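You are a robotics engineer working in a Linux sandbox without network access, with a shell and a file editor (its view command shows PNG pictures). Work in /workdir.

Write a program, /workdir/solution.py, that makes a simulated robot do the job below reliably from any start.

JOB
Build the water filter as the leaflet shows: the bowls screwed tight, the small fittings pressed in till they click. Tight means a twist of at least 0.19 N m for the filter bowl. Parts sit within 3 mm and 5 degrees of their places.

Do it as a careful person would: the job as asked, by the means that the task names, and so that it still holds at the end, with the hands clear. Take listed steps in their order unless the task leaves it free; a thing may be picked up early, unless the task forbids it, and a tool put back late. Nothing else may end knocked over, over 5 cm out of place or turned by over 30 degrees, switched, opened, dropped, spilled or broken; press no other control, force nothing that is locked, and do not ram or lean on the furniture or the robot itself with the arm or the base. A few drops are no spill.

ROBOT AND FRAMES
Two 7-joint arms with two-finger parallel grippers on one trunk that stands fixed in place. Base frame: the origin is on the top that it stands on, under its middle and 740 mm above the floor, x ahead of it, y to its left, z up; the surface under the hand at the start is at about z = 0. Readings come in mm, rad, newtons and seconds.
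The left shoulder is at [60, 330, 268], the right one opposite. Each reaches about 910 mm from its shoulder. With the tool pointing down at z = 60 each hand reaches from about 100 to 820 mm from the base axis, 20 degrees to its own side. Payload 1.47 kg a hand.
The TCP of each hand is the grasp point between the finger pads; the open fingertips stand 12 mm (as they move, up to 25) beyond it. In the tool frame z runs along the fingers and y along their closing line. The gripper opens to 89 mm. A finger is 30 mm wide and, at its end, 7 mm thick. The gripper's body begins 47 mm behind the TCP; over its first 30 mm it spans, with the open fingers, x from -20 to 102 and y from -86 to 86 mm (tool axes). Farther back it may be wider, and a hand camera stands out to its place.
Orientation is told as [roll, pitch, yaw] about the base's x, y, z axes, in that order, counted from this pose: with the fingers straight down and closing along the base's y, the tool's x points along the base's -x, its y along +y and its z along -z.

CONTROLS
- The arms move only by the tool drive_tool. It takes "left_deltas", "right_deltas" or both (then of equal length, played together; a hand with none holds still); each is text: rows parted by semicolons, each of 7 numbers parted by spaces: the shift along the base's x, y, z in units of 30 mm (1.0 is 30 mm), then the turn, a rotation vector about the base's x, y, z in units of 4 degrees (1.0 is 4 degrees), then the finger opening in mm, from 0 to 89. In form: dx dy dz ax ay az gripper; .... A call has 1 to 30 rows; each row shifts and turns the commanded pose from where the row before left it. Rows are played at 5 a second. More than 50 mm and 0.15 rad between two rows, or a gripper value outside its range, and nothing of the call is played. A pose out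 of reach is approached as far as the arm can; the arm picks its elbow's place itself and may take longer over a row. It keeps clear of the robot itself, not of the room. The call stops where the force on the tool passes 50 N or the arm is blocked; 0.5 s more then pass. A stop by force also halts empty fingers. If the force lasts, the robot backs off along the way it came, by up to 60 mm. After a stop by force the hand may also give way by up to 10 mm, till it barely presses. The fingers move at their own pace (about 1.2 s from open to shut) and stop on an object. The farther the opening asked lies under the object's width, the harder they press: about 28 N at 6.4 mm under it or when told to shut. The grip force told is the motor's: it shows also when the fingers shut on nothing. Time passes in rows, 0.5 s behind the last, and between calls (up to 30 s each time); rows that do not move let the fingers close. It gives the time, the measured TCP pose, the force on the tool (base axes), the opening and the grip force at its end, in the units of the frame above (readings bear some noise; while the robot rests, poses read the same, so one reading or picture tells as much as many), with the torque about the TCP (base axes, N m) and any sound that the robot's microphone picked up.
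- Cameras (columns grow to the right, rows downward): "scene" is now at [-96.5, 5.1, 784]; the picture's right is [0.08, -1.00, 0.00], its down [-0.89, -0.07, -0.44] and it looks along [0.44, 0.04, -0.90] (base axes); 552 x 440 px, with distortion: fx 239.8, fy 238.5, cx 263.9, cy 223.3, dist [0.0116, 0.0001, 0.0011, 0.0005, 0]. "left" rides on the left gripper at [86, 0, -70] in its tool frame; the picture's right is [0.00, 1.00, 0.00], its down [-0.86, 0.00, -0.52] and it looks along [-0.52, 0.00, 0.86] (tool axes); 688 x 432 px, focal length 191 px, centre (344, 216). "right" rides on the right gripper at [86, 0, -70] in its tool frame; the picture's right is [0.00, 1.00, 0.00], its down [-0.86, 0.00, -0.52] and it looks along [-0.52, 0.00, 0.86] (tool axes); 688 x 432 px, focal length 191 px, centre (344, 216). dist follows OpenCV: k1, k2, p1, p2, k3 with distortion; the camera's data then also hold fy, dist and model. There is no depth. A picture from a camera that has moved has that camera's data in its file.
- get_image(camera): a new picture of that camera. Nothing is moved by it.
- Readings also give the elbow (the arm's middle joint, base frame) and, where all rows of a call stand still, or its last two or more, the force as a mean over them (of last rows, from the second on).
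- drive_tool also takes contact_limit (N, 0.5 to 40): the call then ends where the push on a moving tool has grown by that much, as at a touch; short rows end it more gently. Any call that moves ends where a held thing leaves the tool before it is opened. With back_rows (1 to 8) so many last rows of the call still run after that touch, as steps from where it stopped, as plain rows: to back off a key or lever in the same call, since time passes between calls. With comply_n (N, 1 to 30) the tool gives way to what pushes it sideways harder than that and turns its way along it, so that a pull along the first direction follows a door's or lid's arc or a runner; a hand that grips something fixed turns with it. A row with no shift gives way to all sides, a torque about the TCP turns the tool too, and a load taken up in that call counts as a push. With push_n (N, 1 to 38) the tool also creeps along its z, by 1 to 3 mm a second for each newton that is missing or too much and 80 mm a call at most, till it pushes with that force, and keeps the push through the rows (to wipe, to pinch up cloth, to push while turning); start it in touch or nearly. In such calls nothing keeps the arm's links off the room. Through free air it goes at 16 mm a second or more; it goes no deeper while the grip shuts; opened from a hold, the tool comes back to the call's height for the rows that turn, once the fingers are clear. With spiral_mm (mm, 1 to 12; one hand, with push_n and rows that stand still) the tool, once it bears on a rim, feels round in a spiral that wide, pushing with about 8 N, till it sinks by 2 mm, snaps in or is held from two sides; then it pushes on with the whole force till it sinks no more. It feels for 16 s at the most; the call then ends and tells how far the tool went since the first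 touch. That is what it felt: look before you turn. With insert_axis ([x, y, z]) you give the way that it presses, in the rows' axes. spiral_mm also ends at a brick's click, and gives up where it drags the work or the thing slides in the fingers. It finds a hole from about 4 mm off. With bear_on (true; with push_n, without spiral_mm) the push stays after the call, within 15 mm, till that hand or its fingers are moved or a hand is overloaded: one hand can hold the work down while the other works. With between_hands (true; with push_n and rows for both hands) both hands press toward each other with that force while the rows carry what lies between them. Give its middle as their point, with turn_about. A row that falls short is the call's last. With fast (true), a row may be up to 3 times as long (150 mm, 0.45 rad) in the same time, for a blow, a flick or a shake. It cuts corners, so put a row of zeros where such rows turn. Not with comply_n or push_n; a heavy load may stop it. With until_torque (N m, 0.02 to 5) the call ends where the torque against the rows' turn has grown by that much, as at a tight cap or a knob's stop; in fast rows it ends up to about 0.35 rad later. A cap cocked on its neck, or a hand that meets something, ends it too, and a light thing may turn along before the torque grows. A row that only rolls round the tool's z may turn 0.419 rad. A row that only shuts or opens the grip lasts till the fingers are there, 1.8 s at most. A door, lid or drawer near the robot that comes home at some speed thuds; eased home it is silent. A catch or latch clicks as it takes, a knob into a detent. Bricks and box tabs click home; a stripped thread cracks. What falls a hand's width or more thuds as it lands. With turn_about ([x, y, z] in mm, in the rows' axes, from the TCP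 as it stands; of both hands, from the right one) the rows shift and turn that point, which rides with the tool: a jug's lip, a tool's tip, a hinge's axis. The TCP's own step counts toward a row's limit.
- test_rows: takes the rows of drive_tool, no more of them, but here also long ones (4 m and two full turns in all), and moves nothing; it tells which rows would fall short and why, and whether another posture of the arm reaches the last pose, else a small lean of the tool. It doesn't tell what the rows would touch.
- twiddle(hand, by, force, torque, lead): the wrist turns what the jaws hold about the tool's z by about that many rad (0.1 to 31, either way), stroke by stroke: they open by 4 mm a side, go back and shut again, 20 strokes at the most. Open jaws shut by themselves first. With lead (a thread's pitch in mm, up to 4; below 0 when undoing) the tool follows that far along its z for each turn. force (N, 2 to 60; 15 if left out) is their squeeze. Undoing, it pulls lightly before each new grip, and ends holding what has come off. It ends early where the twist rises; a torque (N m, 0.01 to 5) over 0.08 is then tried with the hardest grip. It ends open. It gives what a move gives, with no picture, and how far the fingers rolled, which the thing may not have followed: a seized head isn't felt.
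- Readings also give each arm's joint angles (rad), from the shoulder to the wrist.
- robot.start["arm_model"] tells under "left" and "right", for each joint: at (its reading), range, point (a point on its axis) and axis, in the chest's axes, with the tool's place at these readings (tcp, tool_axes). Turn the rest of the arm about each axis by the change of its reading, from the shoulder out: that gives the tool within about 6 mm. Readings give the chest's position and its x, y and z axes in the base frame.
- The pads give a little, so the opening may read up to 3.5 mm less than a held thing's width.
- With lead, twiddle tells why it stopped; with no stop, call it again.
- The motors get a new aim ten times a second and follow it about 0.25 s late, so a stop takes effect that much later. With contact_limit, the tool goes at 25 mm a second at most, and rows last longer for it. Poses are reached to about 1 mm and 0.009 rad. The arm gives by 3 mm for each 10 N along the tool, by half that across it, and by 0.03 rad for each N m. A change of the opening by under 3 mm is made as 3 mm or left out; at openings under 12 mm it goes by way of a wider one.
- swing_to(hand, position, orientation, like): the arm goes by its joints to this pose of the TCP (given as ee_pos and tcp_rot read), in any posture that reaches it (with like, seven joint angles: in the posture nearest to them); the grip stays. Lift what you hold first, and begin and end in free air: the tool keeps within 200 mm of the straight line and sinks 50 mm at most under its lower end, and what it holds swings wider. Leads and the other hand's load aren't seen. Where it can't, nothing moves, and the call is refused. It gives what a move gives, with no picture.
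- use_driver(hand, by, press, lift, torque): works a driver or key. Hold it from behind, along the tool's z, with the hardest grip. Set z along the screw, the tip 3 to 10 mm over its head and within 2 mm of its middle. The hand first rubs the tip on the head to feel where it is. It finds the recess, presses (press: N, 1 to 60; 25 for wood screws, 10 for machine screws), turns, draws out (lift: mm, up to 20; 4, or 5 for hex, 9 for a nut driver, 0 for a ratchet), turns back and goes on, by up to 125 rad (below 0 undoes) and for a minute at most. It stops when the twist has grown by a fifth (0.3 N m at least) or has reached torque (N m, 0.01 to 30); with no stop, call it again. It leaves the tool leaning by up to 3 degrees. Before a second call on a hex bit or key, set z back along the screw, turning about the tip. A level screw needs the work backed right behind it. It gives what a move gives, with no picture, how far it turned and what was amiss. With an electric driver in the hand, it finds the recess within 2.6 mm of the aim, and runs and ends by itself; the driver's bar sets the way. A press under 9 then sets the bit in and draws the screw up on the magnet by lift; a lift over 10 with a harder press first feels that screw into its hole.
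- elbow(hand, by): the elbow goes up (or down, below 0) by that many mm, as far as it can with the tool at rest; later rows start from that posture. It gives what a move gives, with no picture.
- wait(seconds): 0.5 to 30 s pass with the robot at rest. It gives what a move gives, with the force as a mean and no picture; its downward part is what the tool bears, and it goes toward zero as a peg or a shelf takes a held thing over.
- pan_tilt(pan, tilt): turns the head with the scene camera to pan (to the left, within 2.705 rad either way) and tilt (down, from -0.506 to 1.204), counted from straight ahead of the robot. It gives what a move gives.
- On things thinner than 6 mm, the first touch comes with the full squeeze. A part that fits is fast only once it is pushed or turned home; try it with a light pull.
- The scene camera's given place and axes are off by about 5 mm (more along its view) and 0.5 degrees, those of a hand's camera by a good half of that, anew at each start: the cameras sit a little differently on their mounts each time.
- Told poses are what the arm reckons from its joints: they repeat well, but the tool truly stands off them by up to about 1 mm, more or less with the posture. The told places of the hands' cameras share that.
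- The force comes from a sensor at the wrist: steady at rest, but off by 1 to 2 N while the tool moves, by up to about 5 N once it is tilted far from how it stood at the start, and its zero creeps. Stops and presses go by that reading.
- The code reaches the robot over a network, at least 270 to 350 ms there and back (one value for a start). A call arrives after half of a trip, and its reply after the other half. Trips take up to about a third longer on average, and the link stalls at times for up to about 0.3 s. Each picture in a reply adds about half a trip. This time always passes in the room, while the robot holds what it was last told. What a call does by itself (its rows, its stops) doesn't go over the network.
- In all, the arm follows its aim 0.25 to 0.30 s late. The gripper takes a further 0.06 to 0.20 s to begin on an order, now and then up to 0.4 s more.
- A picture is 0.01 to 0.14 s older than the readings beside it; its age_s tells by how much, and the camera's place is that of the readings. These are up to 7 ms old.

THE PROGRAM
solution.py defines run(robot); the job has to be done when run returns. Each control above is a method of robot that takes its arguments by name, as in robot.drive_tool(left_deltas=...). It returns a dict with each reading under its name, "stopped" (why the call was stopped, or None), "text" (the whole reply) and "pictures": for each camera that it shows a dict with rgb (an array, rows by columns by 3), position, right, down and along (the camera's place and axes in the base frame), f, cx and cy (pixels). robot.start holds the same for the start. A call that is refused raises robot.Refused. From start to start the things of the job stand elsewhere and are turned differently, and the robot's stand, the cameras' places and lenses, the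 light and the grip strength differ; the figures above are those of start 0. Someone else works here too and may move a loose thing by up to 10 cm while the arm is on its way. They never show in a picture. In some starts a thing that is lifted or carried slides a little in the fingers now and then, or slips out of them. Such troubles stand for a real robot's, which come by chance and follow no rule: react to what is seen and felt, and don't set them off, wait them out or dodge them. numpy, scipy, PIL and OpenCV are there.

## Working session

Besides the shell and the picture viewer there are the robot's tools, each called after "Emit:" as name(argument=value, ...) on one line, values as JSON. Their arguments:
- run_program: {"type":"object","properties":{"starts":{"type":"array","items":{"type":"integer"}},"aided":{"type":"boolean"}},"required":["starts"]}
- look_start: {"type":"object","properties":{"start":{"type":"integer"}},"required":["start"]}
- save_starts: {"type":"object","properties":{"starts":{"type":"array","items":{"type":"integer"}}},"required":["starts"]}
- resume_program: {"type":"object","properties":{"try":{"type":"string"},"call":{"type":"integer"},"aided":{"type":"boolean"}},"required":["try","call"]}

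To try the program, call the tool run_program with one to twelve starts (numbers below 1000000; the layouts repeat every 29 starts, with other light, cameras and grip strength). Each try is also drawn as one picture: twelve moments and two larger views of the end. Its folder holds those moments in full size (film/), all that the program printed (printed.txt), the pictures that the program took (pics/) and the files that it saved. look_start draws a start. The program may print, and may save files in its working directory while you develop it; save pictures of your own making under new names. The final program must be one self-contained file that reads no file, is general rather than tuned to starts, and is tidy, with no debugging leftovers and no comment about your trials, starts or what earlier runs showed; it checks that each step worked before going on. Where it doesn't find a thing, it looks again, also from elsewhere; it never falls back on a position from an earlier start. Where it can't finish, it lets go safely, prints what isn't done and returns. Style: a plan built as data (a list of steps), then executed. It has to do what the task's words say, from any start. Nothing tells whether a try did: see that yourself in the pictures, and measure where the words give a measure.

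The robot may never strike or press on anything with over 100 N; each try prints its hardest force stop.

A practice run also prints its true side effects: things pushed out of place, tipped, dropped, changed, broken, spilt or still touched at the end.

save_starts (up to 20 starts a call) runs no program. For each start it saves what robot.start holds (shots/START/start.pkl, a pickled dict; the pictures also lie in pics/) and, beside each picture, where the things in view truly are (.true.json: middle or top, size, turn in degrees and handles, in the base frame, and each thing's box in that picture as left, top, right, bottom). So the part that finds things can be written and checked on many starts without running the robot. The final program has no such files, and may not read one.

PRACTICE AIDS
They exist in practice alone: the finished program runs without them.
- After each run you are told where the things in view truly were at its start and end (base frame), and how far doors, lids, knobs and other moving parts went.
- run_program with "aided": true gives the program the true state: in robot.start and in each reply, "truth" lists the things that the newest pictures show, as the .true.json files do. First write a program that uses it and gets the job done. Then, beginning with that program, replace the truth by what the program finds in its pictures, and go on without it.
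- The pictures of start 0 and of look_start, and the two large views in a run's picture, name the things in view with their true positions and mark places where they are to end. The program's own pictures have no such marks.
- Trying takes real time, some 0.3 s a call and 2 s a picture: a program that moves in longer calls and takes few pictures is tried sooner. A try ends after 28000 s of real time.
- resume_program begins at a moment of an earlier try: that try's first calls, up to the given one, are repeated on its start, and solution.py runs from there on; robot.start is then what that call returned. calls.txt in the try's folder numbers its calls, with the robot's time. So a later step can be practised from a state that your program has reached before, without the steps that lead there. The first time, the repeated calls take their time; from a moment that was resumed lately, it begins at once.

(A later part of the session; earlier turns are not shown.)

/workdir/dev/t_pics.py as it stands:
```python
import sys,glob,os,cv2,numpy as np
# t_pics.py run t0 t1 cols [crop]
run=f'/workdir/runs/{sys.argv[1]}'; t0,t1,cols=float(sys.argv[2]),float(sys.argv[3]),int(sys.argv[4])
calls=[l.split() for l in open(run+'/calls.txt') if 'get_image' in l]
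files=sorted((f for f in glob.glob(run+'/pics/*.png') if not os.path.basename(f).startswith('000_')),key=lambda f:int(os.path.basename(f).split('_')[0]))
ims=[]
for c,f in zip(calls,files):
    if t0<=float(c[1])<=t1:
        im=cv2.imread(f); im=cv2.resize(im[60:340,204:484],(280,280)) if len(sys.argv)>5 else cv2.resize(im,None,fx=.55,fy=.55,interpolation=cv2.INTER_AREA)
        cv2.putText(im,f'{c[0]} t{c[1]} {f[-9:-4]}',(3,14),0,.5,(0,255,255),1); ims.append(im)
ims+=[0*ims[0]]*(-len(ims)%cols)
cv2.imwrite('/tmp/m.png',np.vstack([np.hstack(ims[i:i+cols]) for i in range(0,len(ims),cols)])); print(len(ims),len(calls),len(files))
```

```bash
cd /workdir; cat src/h_work.py
```

```text
# ---------------------------------------------------------------------------------------------------- the work

# Hand positions (x, y to the hand's own side, heading in degrees) for each round of looking over the table.
VIEWPOINTS = (((250, 390, -90), (235, 130, 0), (345, 130, 180), (345, 380, 180)),
              ((330, 470, -45), (340, 250, 60), (260, 20, -90), (400, 200, -120)),
              ((200, 560, -90), (420, 480, 90), (330, 60, 90), (240, 200, 180)))
UNSEEN = (block((-300, 900), (-900, 900), (-50, 180)) + block((520, 900), (-900, 900), (0, 290))
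          + block((650, 900), (-900, 900), (0, 900)))
THREAD_LEAD, THREAD_LENGTH, FEWEST_TURNS = 2.8, 8.0, 4 * np.pi
SOCKET_PLAY = 1.8 * DEG

# How a part goes home: how far above its place it must come in, how far above it the rim is, and whether it clicks.
Fitting = namedtuple("Fitting", "entry rim clicks")
ON_A_TOP, IN_A_HOLE = Fitting(0, 0, False), Fitting(14.5, 14.5, False)
ON_A_PEG, ON_A_THREAD = Fitting(16, 16, False), Fitting(78, 4, False)
IN_A_SOCKET, ON_A_SHAFT = Fitting(14.4, 14.4, True), Fitting(12, 12, True)

# How a held part may have swung or slid down between the pads, how loosely that guess holds, and the fit's reaches.
Slip = namedtuple("Slip", "swing slide slack reaches")
NO_SLIP = Slip(0, 0, 1, (6, 3, 2))
SLIPS = ([Slip(swing * DEG, 0, 4, (14, 7, 3, 2)) for swing in range(-45, 46, 15)]
         + [Slip(0, slide, 1.5, (7, 4, 2)) for slide in (5, 10, 15, 20)])


class Fitter:
    """Looks, picks parts up and mounts them."""

    def __init__(self, robot, parts):
        self.body, self.bench = Body(robot), Bench(parts)
        self.in_doubt = True

    def take_turn(self, hand, obstacles):
        """Gets the other arm out of this hand's way."""
        self.body.other(hand).park(obstacles)
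        self.body.active = hand
        if hand.opening < OPEN:
            hand.grip(OPEN)

    def survey(self):
        """Looks over the table, from further places too, till everything is found."""
        bench, views = self.bench, []
        for viewpoints in VIEWPOINTS:
            for hand in sorted(self.body.hands, key=lambda hand: hand is not self.body.active):
                views = views[-11:] + self._tour(hand, viewpoints)
            evidence = Evidence(views)
            bench.find_fixtures(evidence)
            if bench.board is not None:
                bench.find_parts(evidence)
            note("survey", views=views)
            del evidence
            for part in bench.loose():
                if part.pose is not None and not part.certain:
                    self.inspect(part)
            if bench.leaflet is not None and all(part.pose is not None for part in bench.parts):
                break
        if bench.board is None:
            raise Impasse("the base and its board were not found")
        self.in_doubt = False

    def _tour(self, hand, viewpoints):
        known, views = UNSEEN if self.bench.board is None else self.bench.obstacles(), []
        self.take_turn(hand, known)
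        if hand.arm.clearance(hand.joints[None], UNSEEN, True) < 10:
            hand.park(known)
        for x, y, heading in viewpoints:
            with suppress(Trouble):
                tool = pose((x, hand.side * y, 250), tool_turn(yaw=hand.side * heading * DEG))
                hand.go_to([tool], UNSEEN + known + hand.surroundings())
                views.append(hand.look())
        if views and hand.mount is None:
            hand.calibrate(views)
        return views

    def handier(self, point):
        """The hand that is better placed to work over a point, with the other arm out of its way."""
        hand = min(self.body.hands,
                   key=lambda hand: hand.arm.awkwardness(point + 360 * Z) + 0.15 * (hand is not self.body.active))
        self.take_turn(hand, self.bench.obstacles())
        return hand

    def look_at(self, hand, part, views):
        """The views and, if the hand can get there, one more that shows a part from near by and from another side."""
        other, points = self.body.other(hand), apply(part.pose, part.kind.marks)
        obstacles = self.bench.obstacles() + hand.surroundings() + other.arm.solids(other.joints).grown(15)
        tools = viewpoints(points, self.bench.solids(part.pose) + hand.in_sight(), [view.eye for view in views])
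        reached = np.isfinite(hand.arm.awkwardness(tools[:, :3, 3] - 270 * tools[:, :3, 2]))
        tools = tools[(hand_clearance(tools, obstacles) > 25) & reached]
        for first in range(0, min(len(tools), 42), 6):
            with suppress(Trouble):
                hand.go_to(tools[first:first + 6], obstacles)
                return views + [hand.look()]
        return views

    def inspect(self, part):
        """Finds a part's pose anew from three sides near by."""
        hand, views = self.handier(part.pose[:3, 3]), []
        for _ in range(3):
            views = self.look_at(hand, part, views)
        before = part.pose  # DEV
        if len(views) > 1:
            self.bench.find_closely(part, Evidence(views))
        note("inspect", part=part, views=views, before=before)

    def recheck(self, part, view):
        """Corrects a part's pose by a view from near by, and gives the change."""
        bench, before, firm = self.bench, part.pose, firmness((8, 8, 0.7), (0.04, 0.04, 0.2))
        for reaches in ((4, 2), (12, 6, 3, 2)):
            found = bench.refit(part, before, [view], firm, reaches)
            if found.match > part.kind.sure + 0.05:
                break
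        note("recheck", part=part, found=found, before=before, view=view)
        if part.kind.two_ended and found.match < part.kind.sure:
            other_way = bench.refit(part, part.kind.end_for_end(before), [view], firm)
            if other_way.seen > 40 and other_way.match > max(found.match + 0.15, part.kind.sure):
                part.pose = other_way.pose
                raise Trouble(f"the {part.name} is the other way round")
        if found.seen >= 15:
            part.pose = bench.settle(part, found, [view])
            if found.match < 0.6 * part.kind.sure or part.kind.apart(part.pose, before) > 14:
                part.pose = None
                raise Trouble(f"the {part.name} is not where it was")
        return part.pose @ inverse(before)

    def check_round(self, part, view):
        """Makes sure that the loose parts near this one have not been moved."""
        for other in self.bench.loose():
            unchecked = other is not part and other.pose is not None and not other.missed
            if unchecked and np.linalg.norm((other.pose - part.pose)[:3, 3]) < 220:
                found = self.bench.refit(other, other.pose, [view], firmness((3, 3, 1), (0.03, 0.03, 0.05)), (5, 2))
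                note("round", part=other, found=found, before=other.pose)
                if found.seen > 40 and found.match < 0.4 * other.kind.sure:
                    other.missed = True
                    raise Trouble(f"the {other.name} is not where it was")

    def roomiest(self, part, place, tool, width):
        """The widest opening with which the hand can come to the tool's pose at a part in that place, or None."""
        before = stand_off(tool, part.kind.shape.at(place), width, self.body.guards)
        poses = through([shifted(before, 30 * Z), before, tool], step=10)
        obstacles = self.bench.obstacles(part, 0.0, flat=False), self.bench.obstacles(part, 0.0), self.body.guards
        for play, needed in ((16, 3.0), (12, 2.0), (9, 0.8), (7, 0.0), (4, -0.5)):
            aside, below, robot = (one.clearance(poses, hand_body(width, width + play), 4.0).min() for one in obstacles)
            if aside > needed and below > -1.5 and robot > 2 * needed - 5:
                return min(width + play, OPEN)
        return None

    def reach_for(self, part, move):
        """Sets the open fingers round the part, looking twice on the way; gives its pose as the move means it."""
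        hand, bench, kind = move.hand, self.bench, part.kind
        self.take_turn(hand, bench.obstacles())
        hand.swing(move.posture, bench.obstacles() + hand.surroundings())
        view = hand.look()
        start = self.recheck(part, view) @ move.start
        self.check_round(part, view)
        if (opening := self.roomiest(part, start, start @ move.grasp, move.width)) is None:
            raise Trouble(f"no room for the fingers at the {part.name}")
        hand.grip(opening if move.width else 0)
        before = stand_off(start @ move.grasp, kind.shape.at(start), move.width, self.body.guards)
        rise = min(max(apply(start, kind.skin)[:, 2].max() - before[2, 3] + 35, 30), (move.hover - before)[2, 3])
        hand.travel(at_height(before, move.hover[2, 3]), shifted(before, rise * Z), step=12)
        change = self.recheck(part, hand.look())
        start, before = change @ start, change @ before
        hand.travel(shifted(before, rise * Z))
        if hand.creep(before, start @ move.grasp, limit=5.0, step=3.5):
            if np.linalg.norm((hand.tool - start @ move.grasp)[:3, 3]) > 3.5:
                raise Trouble(f"the fingers met something on their way to the {part.name}")
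            hand.travel(shifted(hand.tool, 1.5 * Z))
        return start

    def pick_up(self, part, move, start):
        """Grips the part and draws it a little way up; gives its pose in the tool frame."""
        hand, meant = move.hand, inverse(move.grasp)
        held = shifted(meant, (inverse(hand.tool) @ start - meant)[:3, 3] * (1, 0, 1))
        hand.grip(0)
        note("grip", part=part, hand=hand, move=move, pick=start @ move.grasp)
        if not hand.loaded or abs(hand.gap - move.width) > 4.5:
            raise Trouble(f"the {part.name} is not well in the fingers")
        if hand.creep(shifted(hand.tool, move.lift), limit=12.0, step=4.0):
            raise Trouble(f"the {part.name} does not come up")
        return held

    def in_hand(self, hand, part, held, views, slips=()):
        """Fits a held part near its believed pose in the tool frame, and as if it had slipped between the pads.

        Things of the part's colour count as larger than they are, so that their outline is not taken for the part's.
        """
        tool, kind, rated = hand.tool, part.kind, []
        part.pose, grip, closing = tool @ held, apply(tool, [(0, 0, fingertip(hand.gap) - 10)])[0], tool[:3, 1]
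        scene = self.bench.solids(part.pose)
        alike = scene[np.isin(scene.colours, kind.shape.colours)].grown(2.5)
        by_colour = kind.shape + kind.details.painted(CHROME), scene + alike, 0.0
        by_edges = (kind.shape.painted(CHROME) + kind.details.painted(BLACK),
                    scene + alike[alike.colours != GLASS].painted(CHROME), 0.08)
        for slip, (shape, things, toll) in product([NO_SLIP, *slips], (by_colour, by_edges)):
            firm = firmness((2.5 * slip.slack, 0.7, 1.2 * slip.slack), (0.004, 0.03 * slip.slack, 0.004), tool[:3, :3])
            slide = slip.slide * cross(closing, cross(closing, Z))
            guess = shifted(turned(part.pose, slip.swing * closing, grip), slide)
            found = fit(shape, guess, views, things, firm, slip.reaches, apply(inverse(guess), [grip])[0])
            moved = min(kind.apart(found.pose, part.pose), 15)
            swung = min(angle_between(found.pose[:3, 2], part.pose[:3, 2]), 0.33)
            rated.append((found.match - toll - 0.01 * slip.slack - 0.003 * moved - 0.3 * swung, found))
        best = max(rated, key=lambda entry: entry[0])[1]
        note("in_hand", part=part, fits=[rated[0][1], best], held=held, tool=tool, view=views[-1], views=views)
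        return best

    def sight(self, goal, view):
        """The goal as the view shows it, by the features of the base or the board round it."""
        bench = self.bench
        shape, known = (BOARD_SHAPE, bench.board) if bench.in_holder(goal) else (BASE_SHAPE, bench.base)
        firm = firmness((3, 3, 0.7), (0.002, 0.002, 0.01))
        found = fit(shape, known, [view], bench.solids(known), firm, (12, 6, 3, 2), (inverse(known) @ goal)[:3, 3])
        note("sight", found=found, known=known, goal=goal, view=view, shape=shape)
        if found.match < 0.3 and found.seen > 60:
            raise Trouble("the base or the board is not where it was")
        return found.pose @ inverse(known) @ goal

    def line_up(self, part, move, held, entry, wary):
        """Brings the held part over its goal by sight; gives the tool's pose with the part home, and the part's in it.

        Where the part may have moved in the fingers, the other hand looks at it too.
        """
        hand, kind, place, helped = move.hand, part.kind, None, False
        for _ in range(7):
            view = hand.look()
            found = self.in_hand(hand, part, held, [view])
            plain = found.match > kind.sure - 0.03 and kind.apart(found.pose, part.pose) < 4.5
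            if wary or not (plain or helped):
                hand.travel(at_height(hand.tool, move.across[-1, 2, 3]))
                view, helper = hand.look(), self.body.other(hand)
                part.pose = hand.tool @ held
                found = self.in_hand(hand, part, held, self.look_at(helper, part, [view]), SLIPS)
                helper.park(self.bench.obstacles())
                if found.match < 0.55 * kind.sure:
                    raise Trouble(f"the {part.name} cannot be made out in the fingers")
                plain, helped, place, held = True, True, None, inverse(hand.tool) @ found.pose
            seen = inverse(hand.tool) @ found.pose if plain else held
            part.pose = hand.tool @ seen
            goal = self.sight(move.goal, view) if entry else move.goal
            before, place = place, goal @ inverse(seen)
            if -place[2, 2] < np.cos(MOST_LEAN + 8 * DEG) or self.roomiest(part, goal, place, move.width) is None:
                raise Trouble(f"the {part.name} sits in the fingers so that they would not fit in")
            over = shifted(place, (entry + 9) * Z)
            height = max(hand.tool[2, 3], over[2, 3])
            hand.travel(at_height(over, height), at_height(over, min(height, over[2, 3] + 20)), step=15)
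            wary = bool(hand.creep(over, limit=6.0, step=5.0))
            if not wary and before is not None and np.linalg.norm((place - before)[:3, 3]) < 2.5:
                return place, seen
        raise Trouble(f"the {part.name} does not keep still in the fingers")

    def insert(self, hand, place, fitting):
        """Lowers the part till it bears, feeling for the hole if it meets the rim, and presses it in if it clicks."""
        def height():
            return hand.tool[2, 3] - place[2, 3]

        self.body.sounds.clear()
        if fitting.entry > fitting.rim:
            hand.creep(shifted(place, (fitting.rim + 6) * Z), limit=5.0, step=5.0)
        bears = hand.creep(shifted(place, -(12 if fitting.rim else 25) * Z), limit=9.0 if fitting.rim else 4.0)
        note("down", hand=hand, place=place)
        if not bears or not fitting.rim:
            return bool(bears)
        if height() > max(fitting.rim - 7, 3):
            hand.drive([hand.tool], push_n=9, spiral_mm=4, insert_axis=[0, 0, -1])
            note("spiral", hand=hand, place=place)
        if height() < -5 or np.linalg.norm((hand.tool - place)[:2, 3]) > 10:
            return False
        return self.press(hand, place, fitting) if fitting.clicks else height() < max(fitting.rim - 7, 3)

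    def press(self, hand, place, fitting):
        """Presses a part that has found its hole straight down, and harder if need be; tells whether it has clicked."""
        for limit in (25.0, 36.0):
            height = hand.tool[2, 3] - place[2, 3]
            if self.body.sounds[-1:] != ["snap"] and height < fitting.rim - 5:
                hand.creep(shifted(hand.tool, -(max(height, 0) + 0.5 * limit + 4) * Z), limit=limit, step=1.5)
                note("press", hand=hand, place=place)
        return self.body.sounds[-1:] == ["snap"]

    def let_go(self, part, hand, width):
        hand.grip(self.roomiest(part, part.pose, hand.tool, width) or width + 4)
        self.withdraw(hand, stand_off(hand.tool, part.kind.shape.at(part.pose), width, self.body.guards))

    def withdraw(self, hand, by_way_of):
        """Takes an empty hand to a pose near by and from there straight up into free air."""
        hand.creep(by_way_of, shifted(by_way_of, 20 * Z), limit=10.0, step=5.0)
        hand.travel(*clear_above(by_way_of, self.bench.obstacles(), hand.surroundings()))

    def put_back(self, part, move, start):
        """Takes the held part back along its way and sets it down where it was."""
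        hand, pick, height = move.hand, start @ move.grasp, move.across[0, 2, 3]
        if np.linalg.norm((hand.tool - pick)[:3, 3]) > np.linalg.norm(move.lift) + 4:
            nearest = np.abs(move.across - at_height(hand.tool, height)).sum((1, 2)).argmin()
            hand.creep(shifted(hand.tool, 15 * Z), limit=12.0, step=4.0)
            back = at_height(hand.tool, height), *move.across[nearest::-1], at_height(shifted(pick, move.lift), height)
            hand.travel(*back)
            hand.creep(shifted(pick, move.lift + 4 * Z), step=5.0)
        hand.creep(pick, shifted(pick, -5 * Z))
        part.pose = start
        self.let_go(part, hand, move.width)

    def carry_out(self, part, move, fitting):
        """Takes a part to the move's goal; where it will not go in there, it is put back."""
        hand, start, blamed = move.hand, move.start, move.start
        try:
            start = self.reach_for(part, move)
            held = self.pick_up(part, move, start)
            part.clicked, part.screwed, part.doubted = False, 0.0, []
            hand.travel(*move.across)
            blamed = move.goal
            for attempt in range(3):
                place, held = self.line_up(part, move, held, fitting.entry, attempt > 0)
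                if self.insert(hand, place, fitting):
                    break
                hand.creep(at_height(hand.tool, place[2, 3] + fitting.entry + 25), limit=20.0, step=4.0)
            else:
                raise Trouble(f"the {part.name} does not go in")
        except Trouble:
            hand.failures.append(blamed @ move.grasp)
            if hand.loaded:
                part.pose = None
                part.doubted.append(start)
                self.put_back(part, move, start)
            raise
        drift = (hand.tool - place)[:3, 3] * (1, 1, 0)
        if fitting.clicks and np.linalg.norm(drift) > 3.5:
            self.bench.put_base(shifted(self.bench.base, drift))
        part.pose = (shifted(place, drift) if fitting.clicks else hand.tool) @ held
        self.let_go(part, hand, move.width)
        part.clicked = self.body.sounds[-1:] == ["snap"]

    def push_aside(self, part, move):
        """Pushes a part with the shut fingers; where it ends up has to be seen."""
        hand = move.hand
        hand.failures.append(move.start @ move.grasp)
        part.cornered.append(move.start)
        way = (move.goal - self.reach_for(part, move))[:3, 3] * (1, 1, 0)
        hand.creep(shifted(hand.tool, way), limit=8.0, step=4.0)
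        self.withdraw(hand, stand_off(shifted(hand.tool, -5 * unit(way)), Solids(), 0, self.body.guards))
        part.pose, self.in_doubt = None, True

    def confirm(self, part, seat, fitting):
        """Makes sure that a part that has just been let go is in its seat, and notes where the base now stands."""
        bench, view = self.bench, self.body.active.look()
        part.pose = bench.base @ seat
        firm = firmness((3, 3, 0.05), (0.0005, 0.0005, 0.006))
        base = fit(BASE_SHAPE, bench.base, [view], bench.solids(bench.base), firm, (10, 5, 2), seat[:3, 3])
        note("sight", found=base, known=bench.base, goal=part.pose)
        if base.match > 0.45 and base.seen > 80:
            bench.put_base(base.pose)
            part.pose = bench.base @ seat
        found = bench.refit(part, part.pose, [view], firmness((1.5, 1.5, 2), (0.01, 0.01, 0.1)), (6, 4, 2))
        note("confirm", part=part, found=found, before=part.pose, view=view)
        if found.seen >= 25 and found.match < 0.55 * part.kind.sure:
            part.pose = None
            raise Trouble(f"the {part.name} has not stayed in its place")
        if fitting.clicks and not part.clicked:
            raise Trouble(f"the {part.name} has not clicked in")

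    def screw_tight(self, part):
        """Turns a bowl down its thread, stroke by stroke, till it is tight; if it jams early, it is eased once."""
        hand, width = self.over_the_top(part), BOWL.holds[0].width
        firm = tight = eased = False
        for _ in range(14):
            hand.grip(width + 13)
            hand.drive(self.stroke(hand, part, 0.28))
            self.body.call("wait", seconds=0.5)
            idle, twist = hand.force, hand.moment[2]
            hand.grip(0)
            if abs(hand.gap - width) > 4.5:
                raise Trouble("the bowl is not between the fingers")
            hand.drive([shifted(hand.tool, 0.3 * (hand.force - idle) * (1, 1, 0))])
            first = hand.joints[6]
            if not firm:
                firm = "torque" in hand.drive(self.stroke(hand, part, -0.14), until_torque=0.08)
            while firm and len(rows := self.stroke(hand, part, -0.012)[:30]) > 10:
                if stop := hand.drive(rows, until_torque=max(0.4 - abs(hand.moment[2] - twist), 0.05)):
                    tight = "torque" in stop
                    break
                firm = abs(hand.moment[2] - twist) > 0.08
            part.screwed += abs(hand.joints[6] - first)
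            note("stroke", hand=hand, turn=part.screwed, firm=firm)
            if tight and part.screwed < FEWEST_TURNS and not eased:
                first, firm, tight, eased = hand.joints[6], False, False, True
                hand.drive(self.stroke(hand, part, 0.14))
                part.screwed -= abs(hand.joints[6] - first)
            if tight:
                break
        hand.grip(width + 13)
        self.withdraw(hand, hand.tool)
        if not tight or part.screwed < FEWEST_TURNS:
            raise Trouble("the bowl does not screw home")

    def stroke(self, hand, part, step):
        """The poses by which the hand can roll about the vertical in such steps; clockwise it follows the thread."""
        angles = np.arange(1, min(6.2 / abs(step), 60))[:, None] * step
        sunk = np.minimum(angles, 0) * THREAD_LEAD / (2 * np.pi) * Z
        poses = pose(hand.tool[:3, 3] + sunk, rot(angles * Z) @ hand.tool[:3, :3])
        passed = hand.arm.follow(hand.joints[None], poses)[0][0]
        obstacles = self.bench.obstacles(part) + hand.surroundings()
        free = hand.arm.room(passed) > min(0.15, hand.arm.room(hand.joints) - 0.002)
        free &= hand.arm.clearance(passed, obstacles) > 8
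        free &= obstacles.clearance(poses[:len(passed)], hand_body(56.0, 69.0), 2.0) > 1
        return poses[:np.argmin(np.r_[free, False])]

    def over_the_top(self, part):
        """Sets the open fingers of the handier hand round the top of a bowl, and gives that hand."""
        bench, grasp = self.bench, pose((0, 0, 79 + fingertip(56.0)), TOOL_DOWN)
        hand = self.handier(part.pose[:3, 3])
        hand.go_to(shifted(BOWL.alike(part.pose)[::3] @ grasp, 80 * Z), bench.obstacles() + hand.surroundings())
        view = hand.look()
        found = bench.refit(part, part.pose, [view], firmness((3, 3, 3), (0.03, 0.03, 0.01)), (8, 4, 2))
        note("top", part=part, found=found, before=part.pose, view=view)
        top = pose(apply(found.pose, [grasp[:3, 3]])[0], axes_along(-Z, hand.tool[:3, 0]))
        hand.opening = 72.0
        hand.travel(shifted(top, 35 * Z), step=8)
        if hand.creep(top, limit=5.0, step=4.0):
            raise Trouble("the fingers met something above the bowl")
        return hand

    def press_spout(self, part):
        """Takes the spout by its bend, so that the flat pads turn it to its heading, rights it and presses it in."""
        bench, width = self.bench, SPOUT.holds[0].width
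        hand, seat = self.handier(part.pose[:3, 3]), pose((*SPOUT_SOCKET, 34))
        grasps = pose((-12, 0, 109 + fingertip(width)), yawed(TOOL_DOWN, 2))
        hand.go_to(shifted(bench.base @ seat @ grasps, 70 * Z), bench.obstacles() + hand.surroundings())
        home = self.sight(bench.base @ seat, hand.look())
        place = max(home @ grasps, key=lambda tool: tool[:3, 0] @ hand.tool[:3, 0])
        leaning = turned(place, -SOCKET_PLAY * (not part.clicked) * home[:3, 1], home[:3, 3])
        hand.grip(50)
        hand.travel(shifted(leaning, 35 * Z), step=8)
        if hand.creep(shifted(leaning, 1.5 * Z), limit=5.0, step=4.0):
            raise Trouble("the fingers met something above the spout")
        self.body.sounds[:] = ["snap"] * part.clicked
        hand.grip(0)
        hand.creep(shifted(place, 1.5 * Z), limit=5.0)
        note("squeeze", hand=hand, place=place)
        flat = abs(hand.gap - width) < 1.8
        if flat:
            self.press(hand, place, IN_A_SOCKET)
        hand.grip(30)
        self.withdraw(hand, hand.tool)
        part.clicked = flat and self.body.sounds[-1:] == ["snap"]
        self.confirm(part, seat, IN_A_SOCKET)

    def recover(self):
        """Sets down what the working hand still holds and frees it; all is in doubt till the next look round."""
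        self.in_doubt, hand, obstacles = True, self.body.active, self.bench.obstacles()
        with suppress(Trouble):
            if hand.holding:
                hand.loaded = False
                hand.creep(at_height(hand.tool, 0))
                hand.grip(hand.gap + 10)
            if hand.tool[2, 3] < 200:
                back = shifted(hand.tool, -35 * hand.tool[:3, 2])
                free = obstacles.clearance(back[None], hand_body(hand.opening, hand.opening), 1.0) > 0
                self.withdraw(hand, back if free else hand.tool)

    def stand_clear(self):
        for hand in sorted(self.body.hands, key=lambda hand: hand is not self.body.active):
            with suppress(Trouble):
                self.take_turn(hand, self.bench.obstacles())
                hand.park(self.bench.obstacles())
```

```bash
cd /workdir; python3 dev/t_pics.py 030_start231 100 245 4
```

```text
16 124 124
```

View /tmp/m.png

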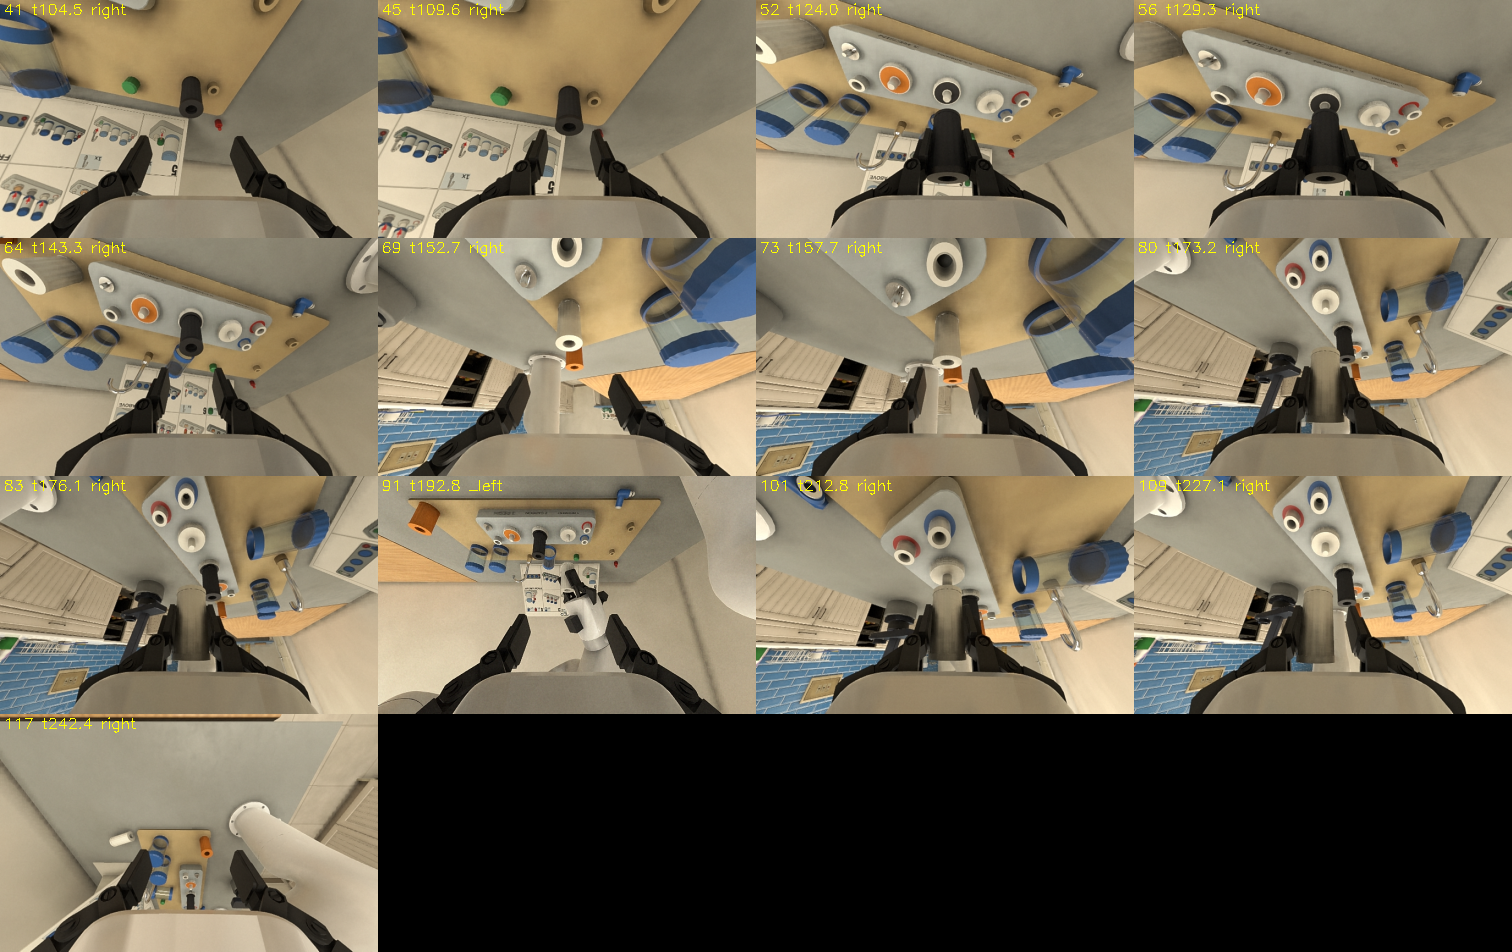

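```bash
cd /workdir; python3 - <<'E'
import glob,os,cv2,numpy as np,json
run='/workdir/runs/030_start231'
calls=[l.split() for l in open(run+'/calls.txt') if 'get_image' in l]
files=sorted((f for f in glob.glob(run+'/pics/*.png') if not os.path.basename(f).startswith('000_')),key=lambda f:int(os.path.basename(f).split('_')[0]))
ims=[]
for c,f in zip(calls,files):
    if c[0] in('73','80','101','109'):
        im=cv2.imread(f)[130:400,214:474]; ims.append(cv2.resize(im,None,fx=2.6,fy=2.6,interpolation=cv2.INTER_CUBIC)); print(c,open(f[:-3]+'json').read().replace('\n','').replace('  ','')[:400])
cv2.imwrite('/tmp/m.png',np.vstack([np.hstack(ims[:2]),np.hstack(ims[2:])]))
E
grep -n "CARTRIDGE\|def cartridge" -A12 src/c_parts.py | head -70
```

```text
['73', '157.7', 's', 'get_image'] {"position": [284.7, -80.1, 133.1], "right": [0.8661, -0.4998, -0.0004], "down": [-0.2429, -0.4214, 0.8737], "along": [-0.4369, -0.7567, -0.4864], "f": 191.2, "cx": 344.0, "cy": 216.0, "age_s": 0.02}
['80', '173.2', 's', 'get_image'] {"position": [302.0, 222.4, 218.8], "right": [0.8664, -0.4993, -0.0053], "down": [-0.2381, -0.4224, 0.8746], "along": [-0.4389, -0.7565, -0.4848], "f": 191.2, "cx": 344.0, "cy": 216.0, "age_s": 0.026}
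['101', '212.8', 's', 'get_image'] {"position": [302.6, 223.0, 141.3], "right": [0.8667, -0.4987, -0.0017], "down": [-0.2384, -0.4172, 0.877], "along": [-0.4381, -0.7597, -0.4805], "f": 191.2, "cx": 344.0, "cy": 216.0, "age_s": 0.03}
['109', '227.1', 's', 'get_image'] {"position": [303.9, 222.6, 203.8], "right": [0.8623, -0.5063, -0.0071], "down": [-0.2341, -0.4109, 0.8811], "along": [-0.4491, -0.7581, -0.4729], "f": 191.2, "cx": 344.0, "cy": 216.0, "age_s": 0.028}
7:def cartridge_shape(colour):
8-    return post(0, 72.2, 17.4, colour)
9-
10-
11-def spout_shape():
12-    course = [(0, 0, 38)] + [(26 * (np.cos(a) - 1), 0, 103 + 26 * np.sin(a)) for a in np.linspace(0, np.pi, 7)]
13-    return joined([rod(a, b, 4.7, CHROME) for a, b in pairwise(course)]
14-                  + [post(0.5, 14, 4.3, CHROME), post(14, 35, 9.7, CHROME), post(35, 38, 7.2, CHROME)])
15-
16-
17:CARTRIDGE_BORES = post(-0.15, 0, 8.2) + post(72.2, 72.35, 8.2)
18-BOWL_SHAPE = (post(80.3, 95, 27.9, BLUE) + post(95, 97.2, 25.8, BLUE) + post(0, 14, 28, BLUE, bore=25.8)
19-              + post(14, 80.3, 27, GLASS, bore=25.8))
20-STOPPER_SHAPE = post(13.9, 31, 9, RED) + post(31, 31.8, 7.9, RED) + post(1, 13.9, 4.35, RED)
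21-ELBOW_SHAPE = (post(13.9, 37.4, 7.7, BLUE) + post(37.4, 39.6, 5.3, BLUE)
22-               + rod((0, 0, 30.2), (-23.8, 0, 30.2), 7.7, BLUE) + rod((-23.8, 0, 30.2), (-27.6, 0, 30.2), 6.6, WHITE)
23-               + post(0.7, 13.9, 4.1, WHITE))
24-KNOB_SHAPE = post(0, 18.3, 12.7, GREEN)
25-
26-SEATS = {WHITE: (0, 88), BLACK: (0, 3), ORANGE: (0, -82)}
27-RED_SOCKET, BLUE_SOCKET, SPOUT_SOCKET, KNOB_SHAFT = (-22, 142), (22, 142), (22, -140), (-24, -141)
28-BASE_FEATURES = joined(
29-    [post(32, 32.3, 14.7, RED, at=RED_SOCKET), post(32, 32.3, 14.7, BLUE, at=BLUE_SOCKET),
--
130:CARTRIDGES = {colour: Kind(cartridge_shape(colour), np.concatenate([[UPRIGHT], ROLLED[:12]]),
131-                           [Hold(2 * Z, 70 * Z, X, 35.0, 17.4, 19),
132-                            Hold((16, 0, 36), (-16, 0, 36), Z, 72.5, 17.4, 10, 1.0)],
133:                           reversible=True, details=CARTRIDGE_BORES) for colour in SEATS}
134-BOWL = Kind(BOWL_SHAPE, np.concatenate([[UPRIGHT, UPSIDE_DOWN], yawed(ON_SIDE, 36)]),
135-            [Hold(2 * Z, 95 * Z, X, 56.0, 24, 22)])
136-STOPPER = Kind(STOPPER_SHAPE, np.concatenate([[UPSIDE_DOWN], ROLLED]),
137-               [Hold(14 * Z, 31.5 * Z, X, 18.5, 9.3, 9),
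138-                Hold(1 * Z, 13 * Z, X, 9.0, 9.3, 7, 0.8),
139-                Hold((4, 0, 16.4), (-4, 0, 16.4), Z, 31.0, 9.3, 7, 0.8)], holders=HOLDERS)
140-ELBOW = Kind(ELBOW_SHAPE, FLAT,
141-             [Hold((-10, 0, 24), (-10, 0, 36.5), X, 35.5, 7.8, 8),
142-              Hold((-3, 0, 22), (-3, 0, 37), Y, 15.5, 12, 12),
143-              Hold((-4, 0, 20), (4, 0, 20), Z, 39.0, 7.8, 7, 0.4),
144-              Hold((0, 0, 14), (0, 0, 21), X, 15.5, 7.8, 4, 0.6),
145-              Hold((-23, 0, 30.2), (-10, 0, 30.2), Z, 15.5, 7.8, 8, 0.6)], holders=HOLDERS)
```

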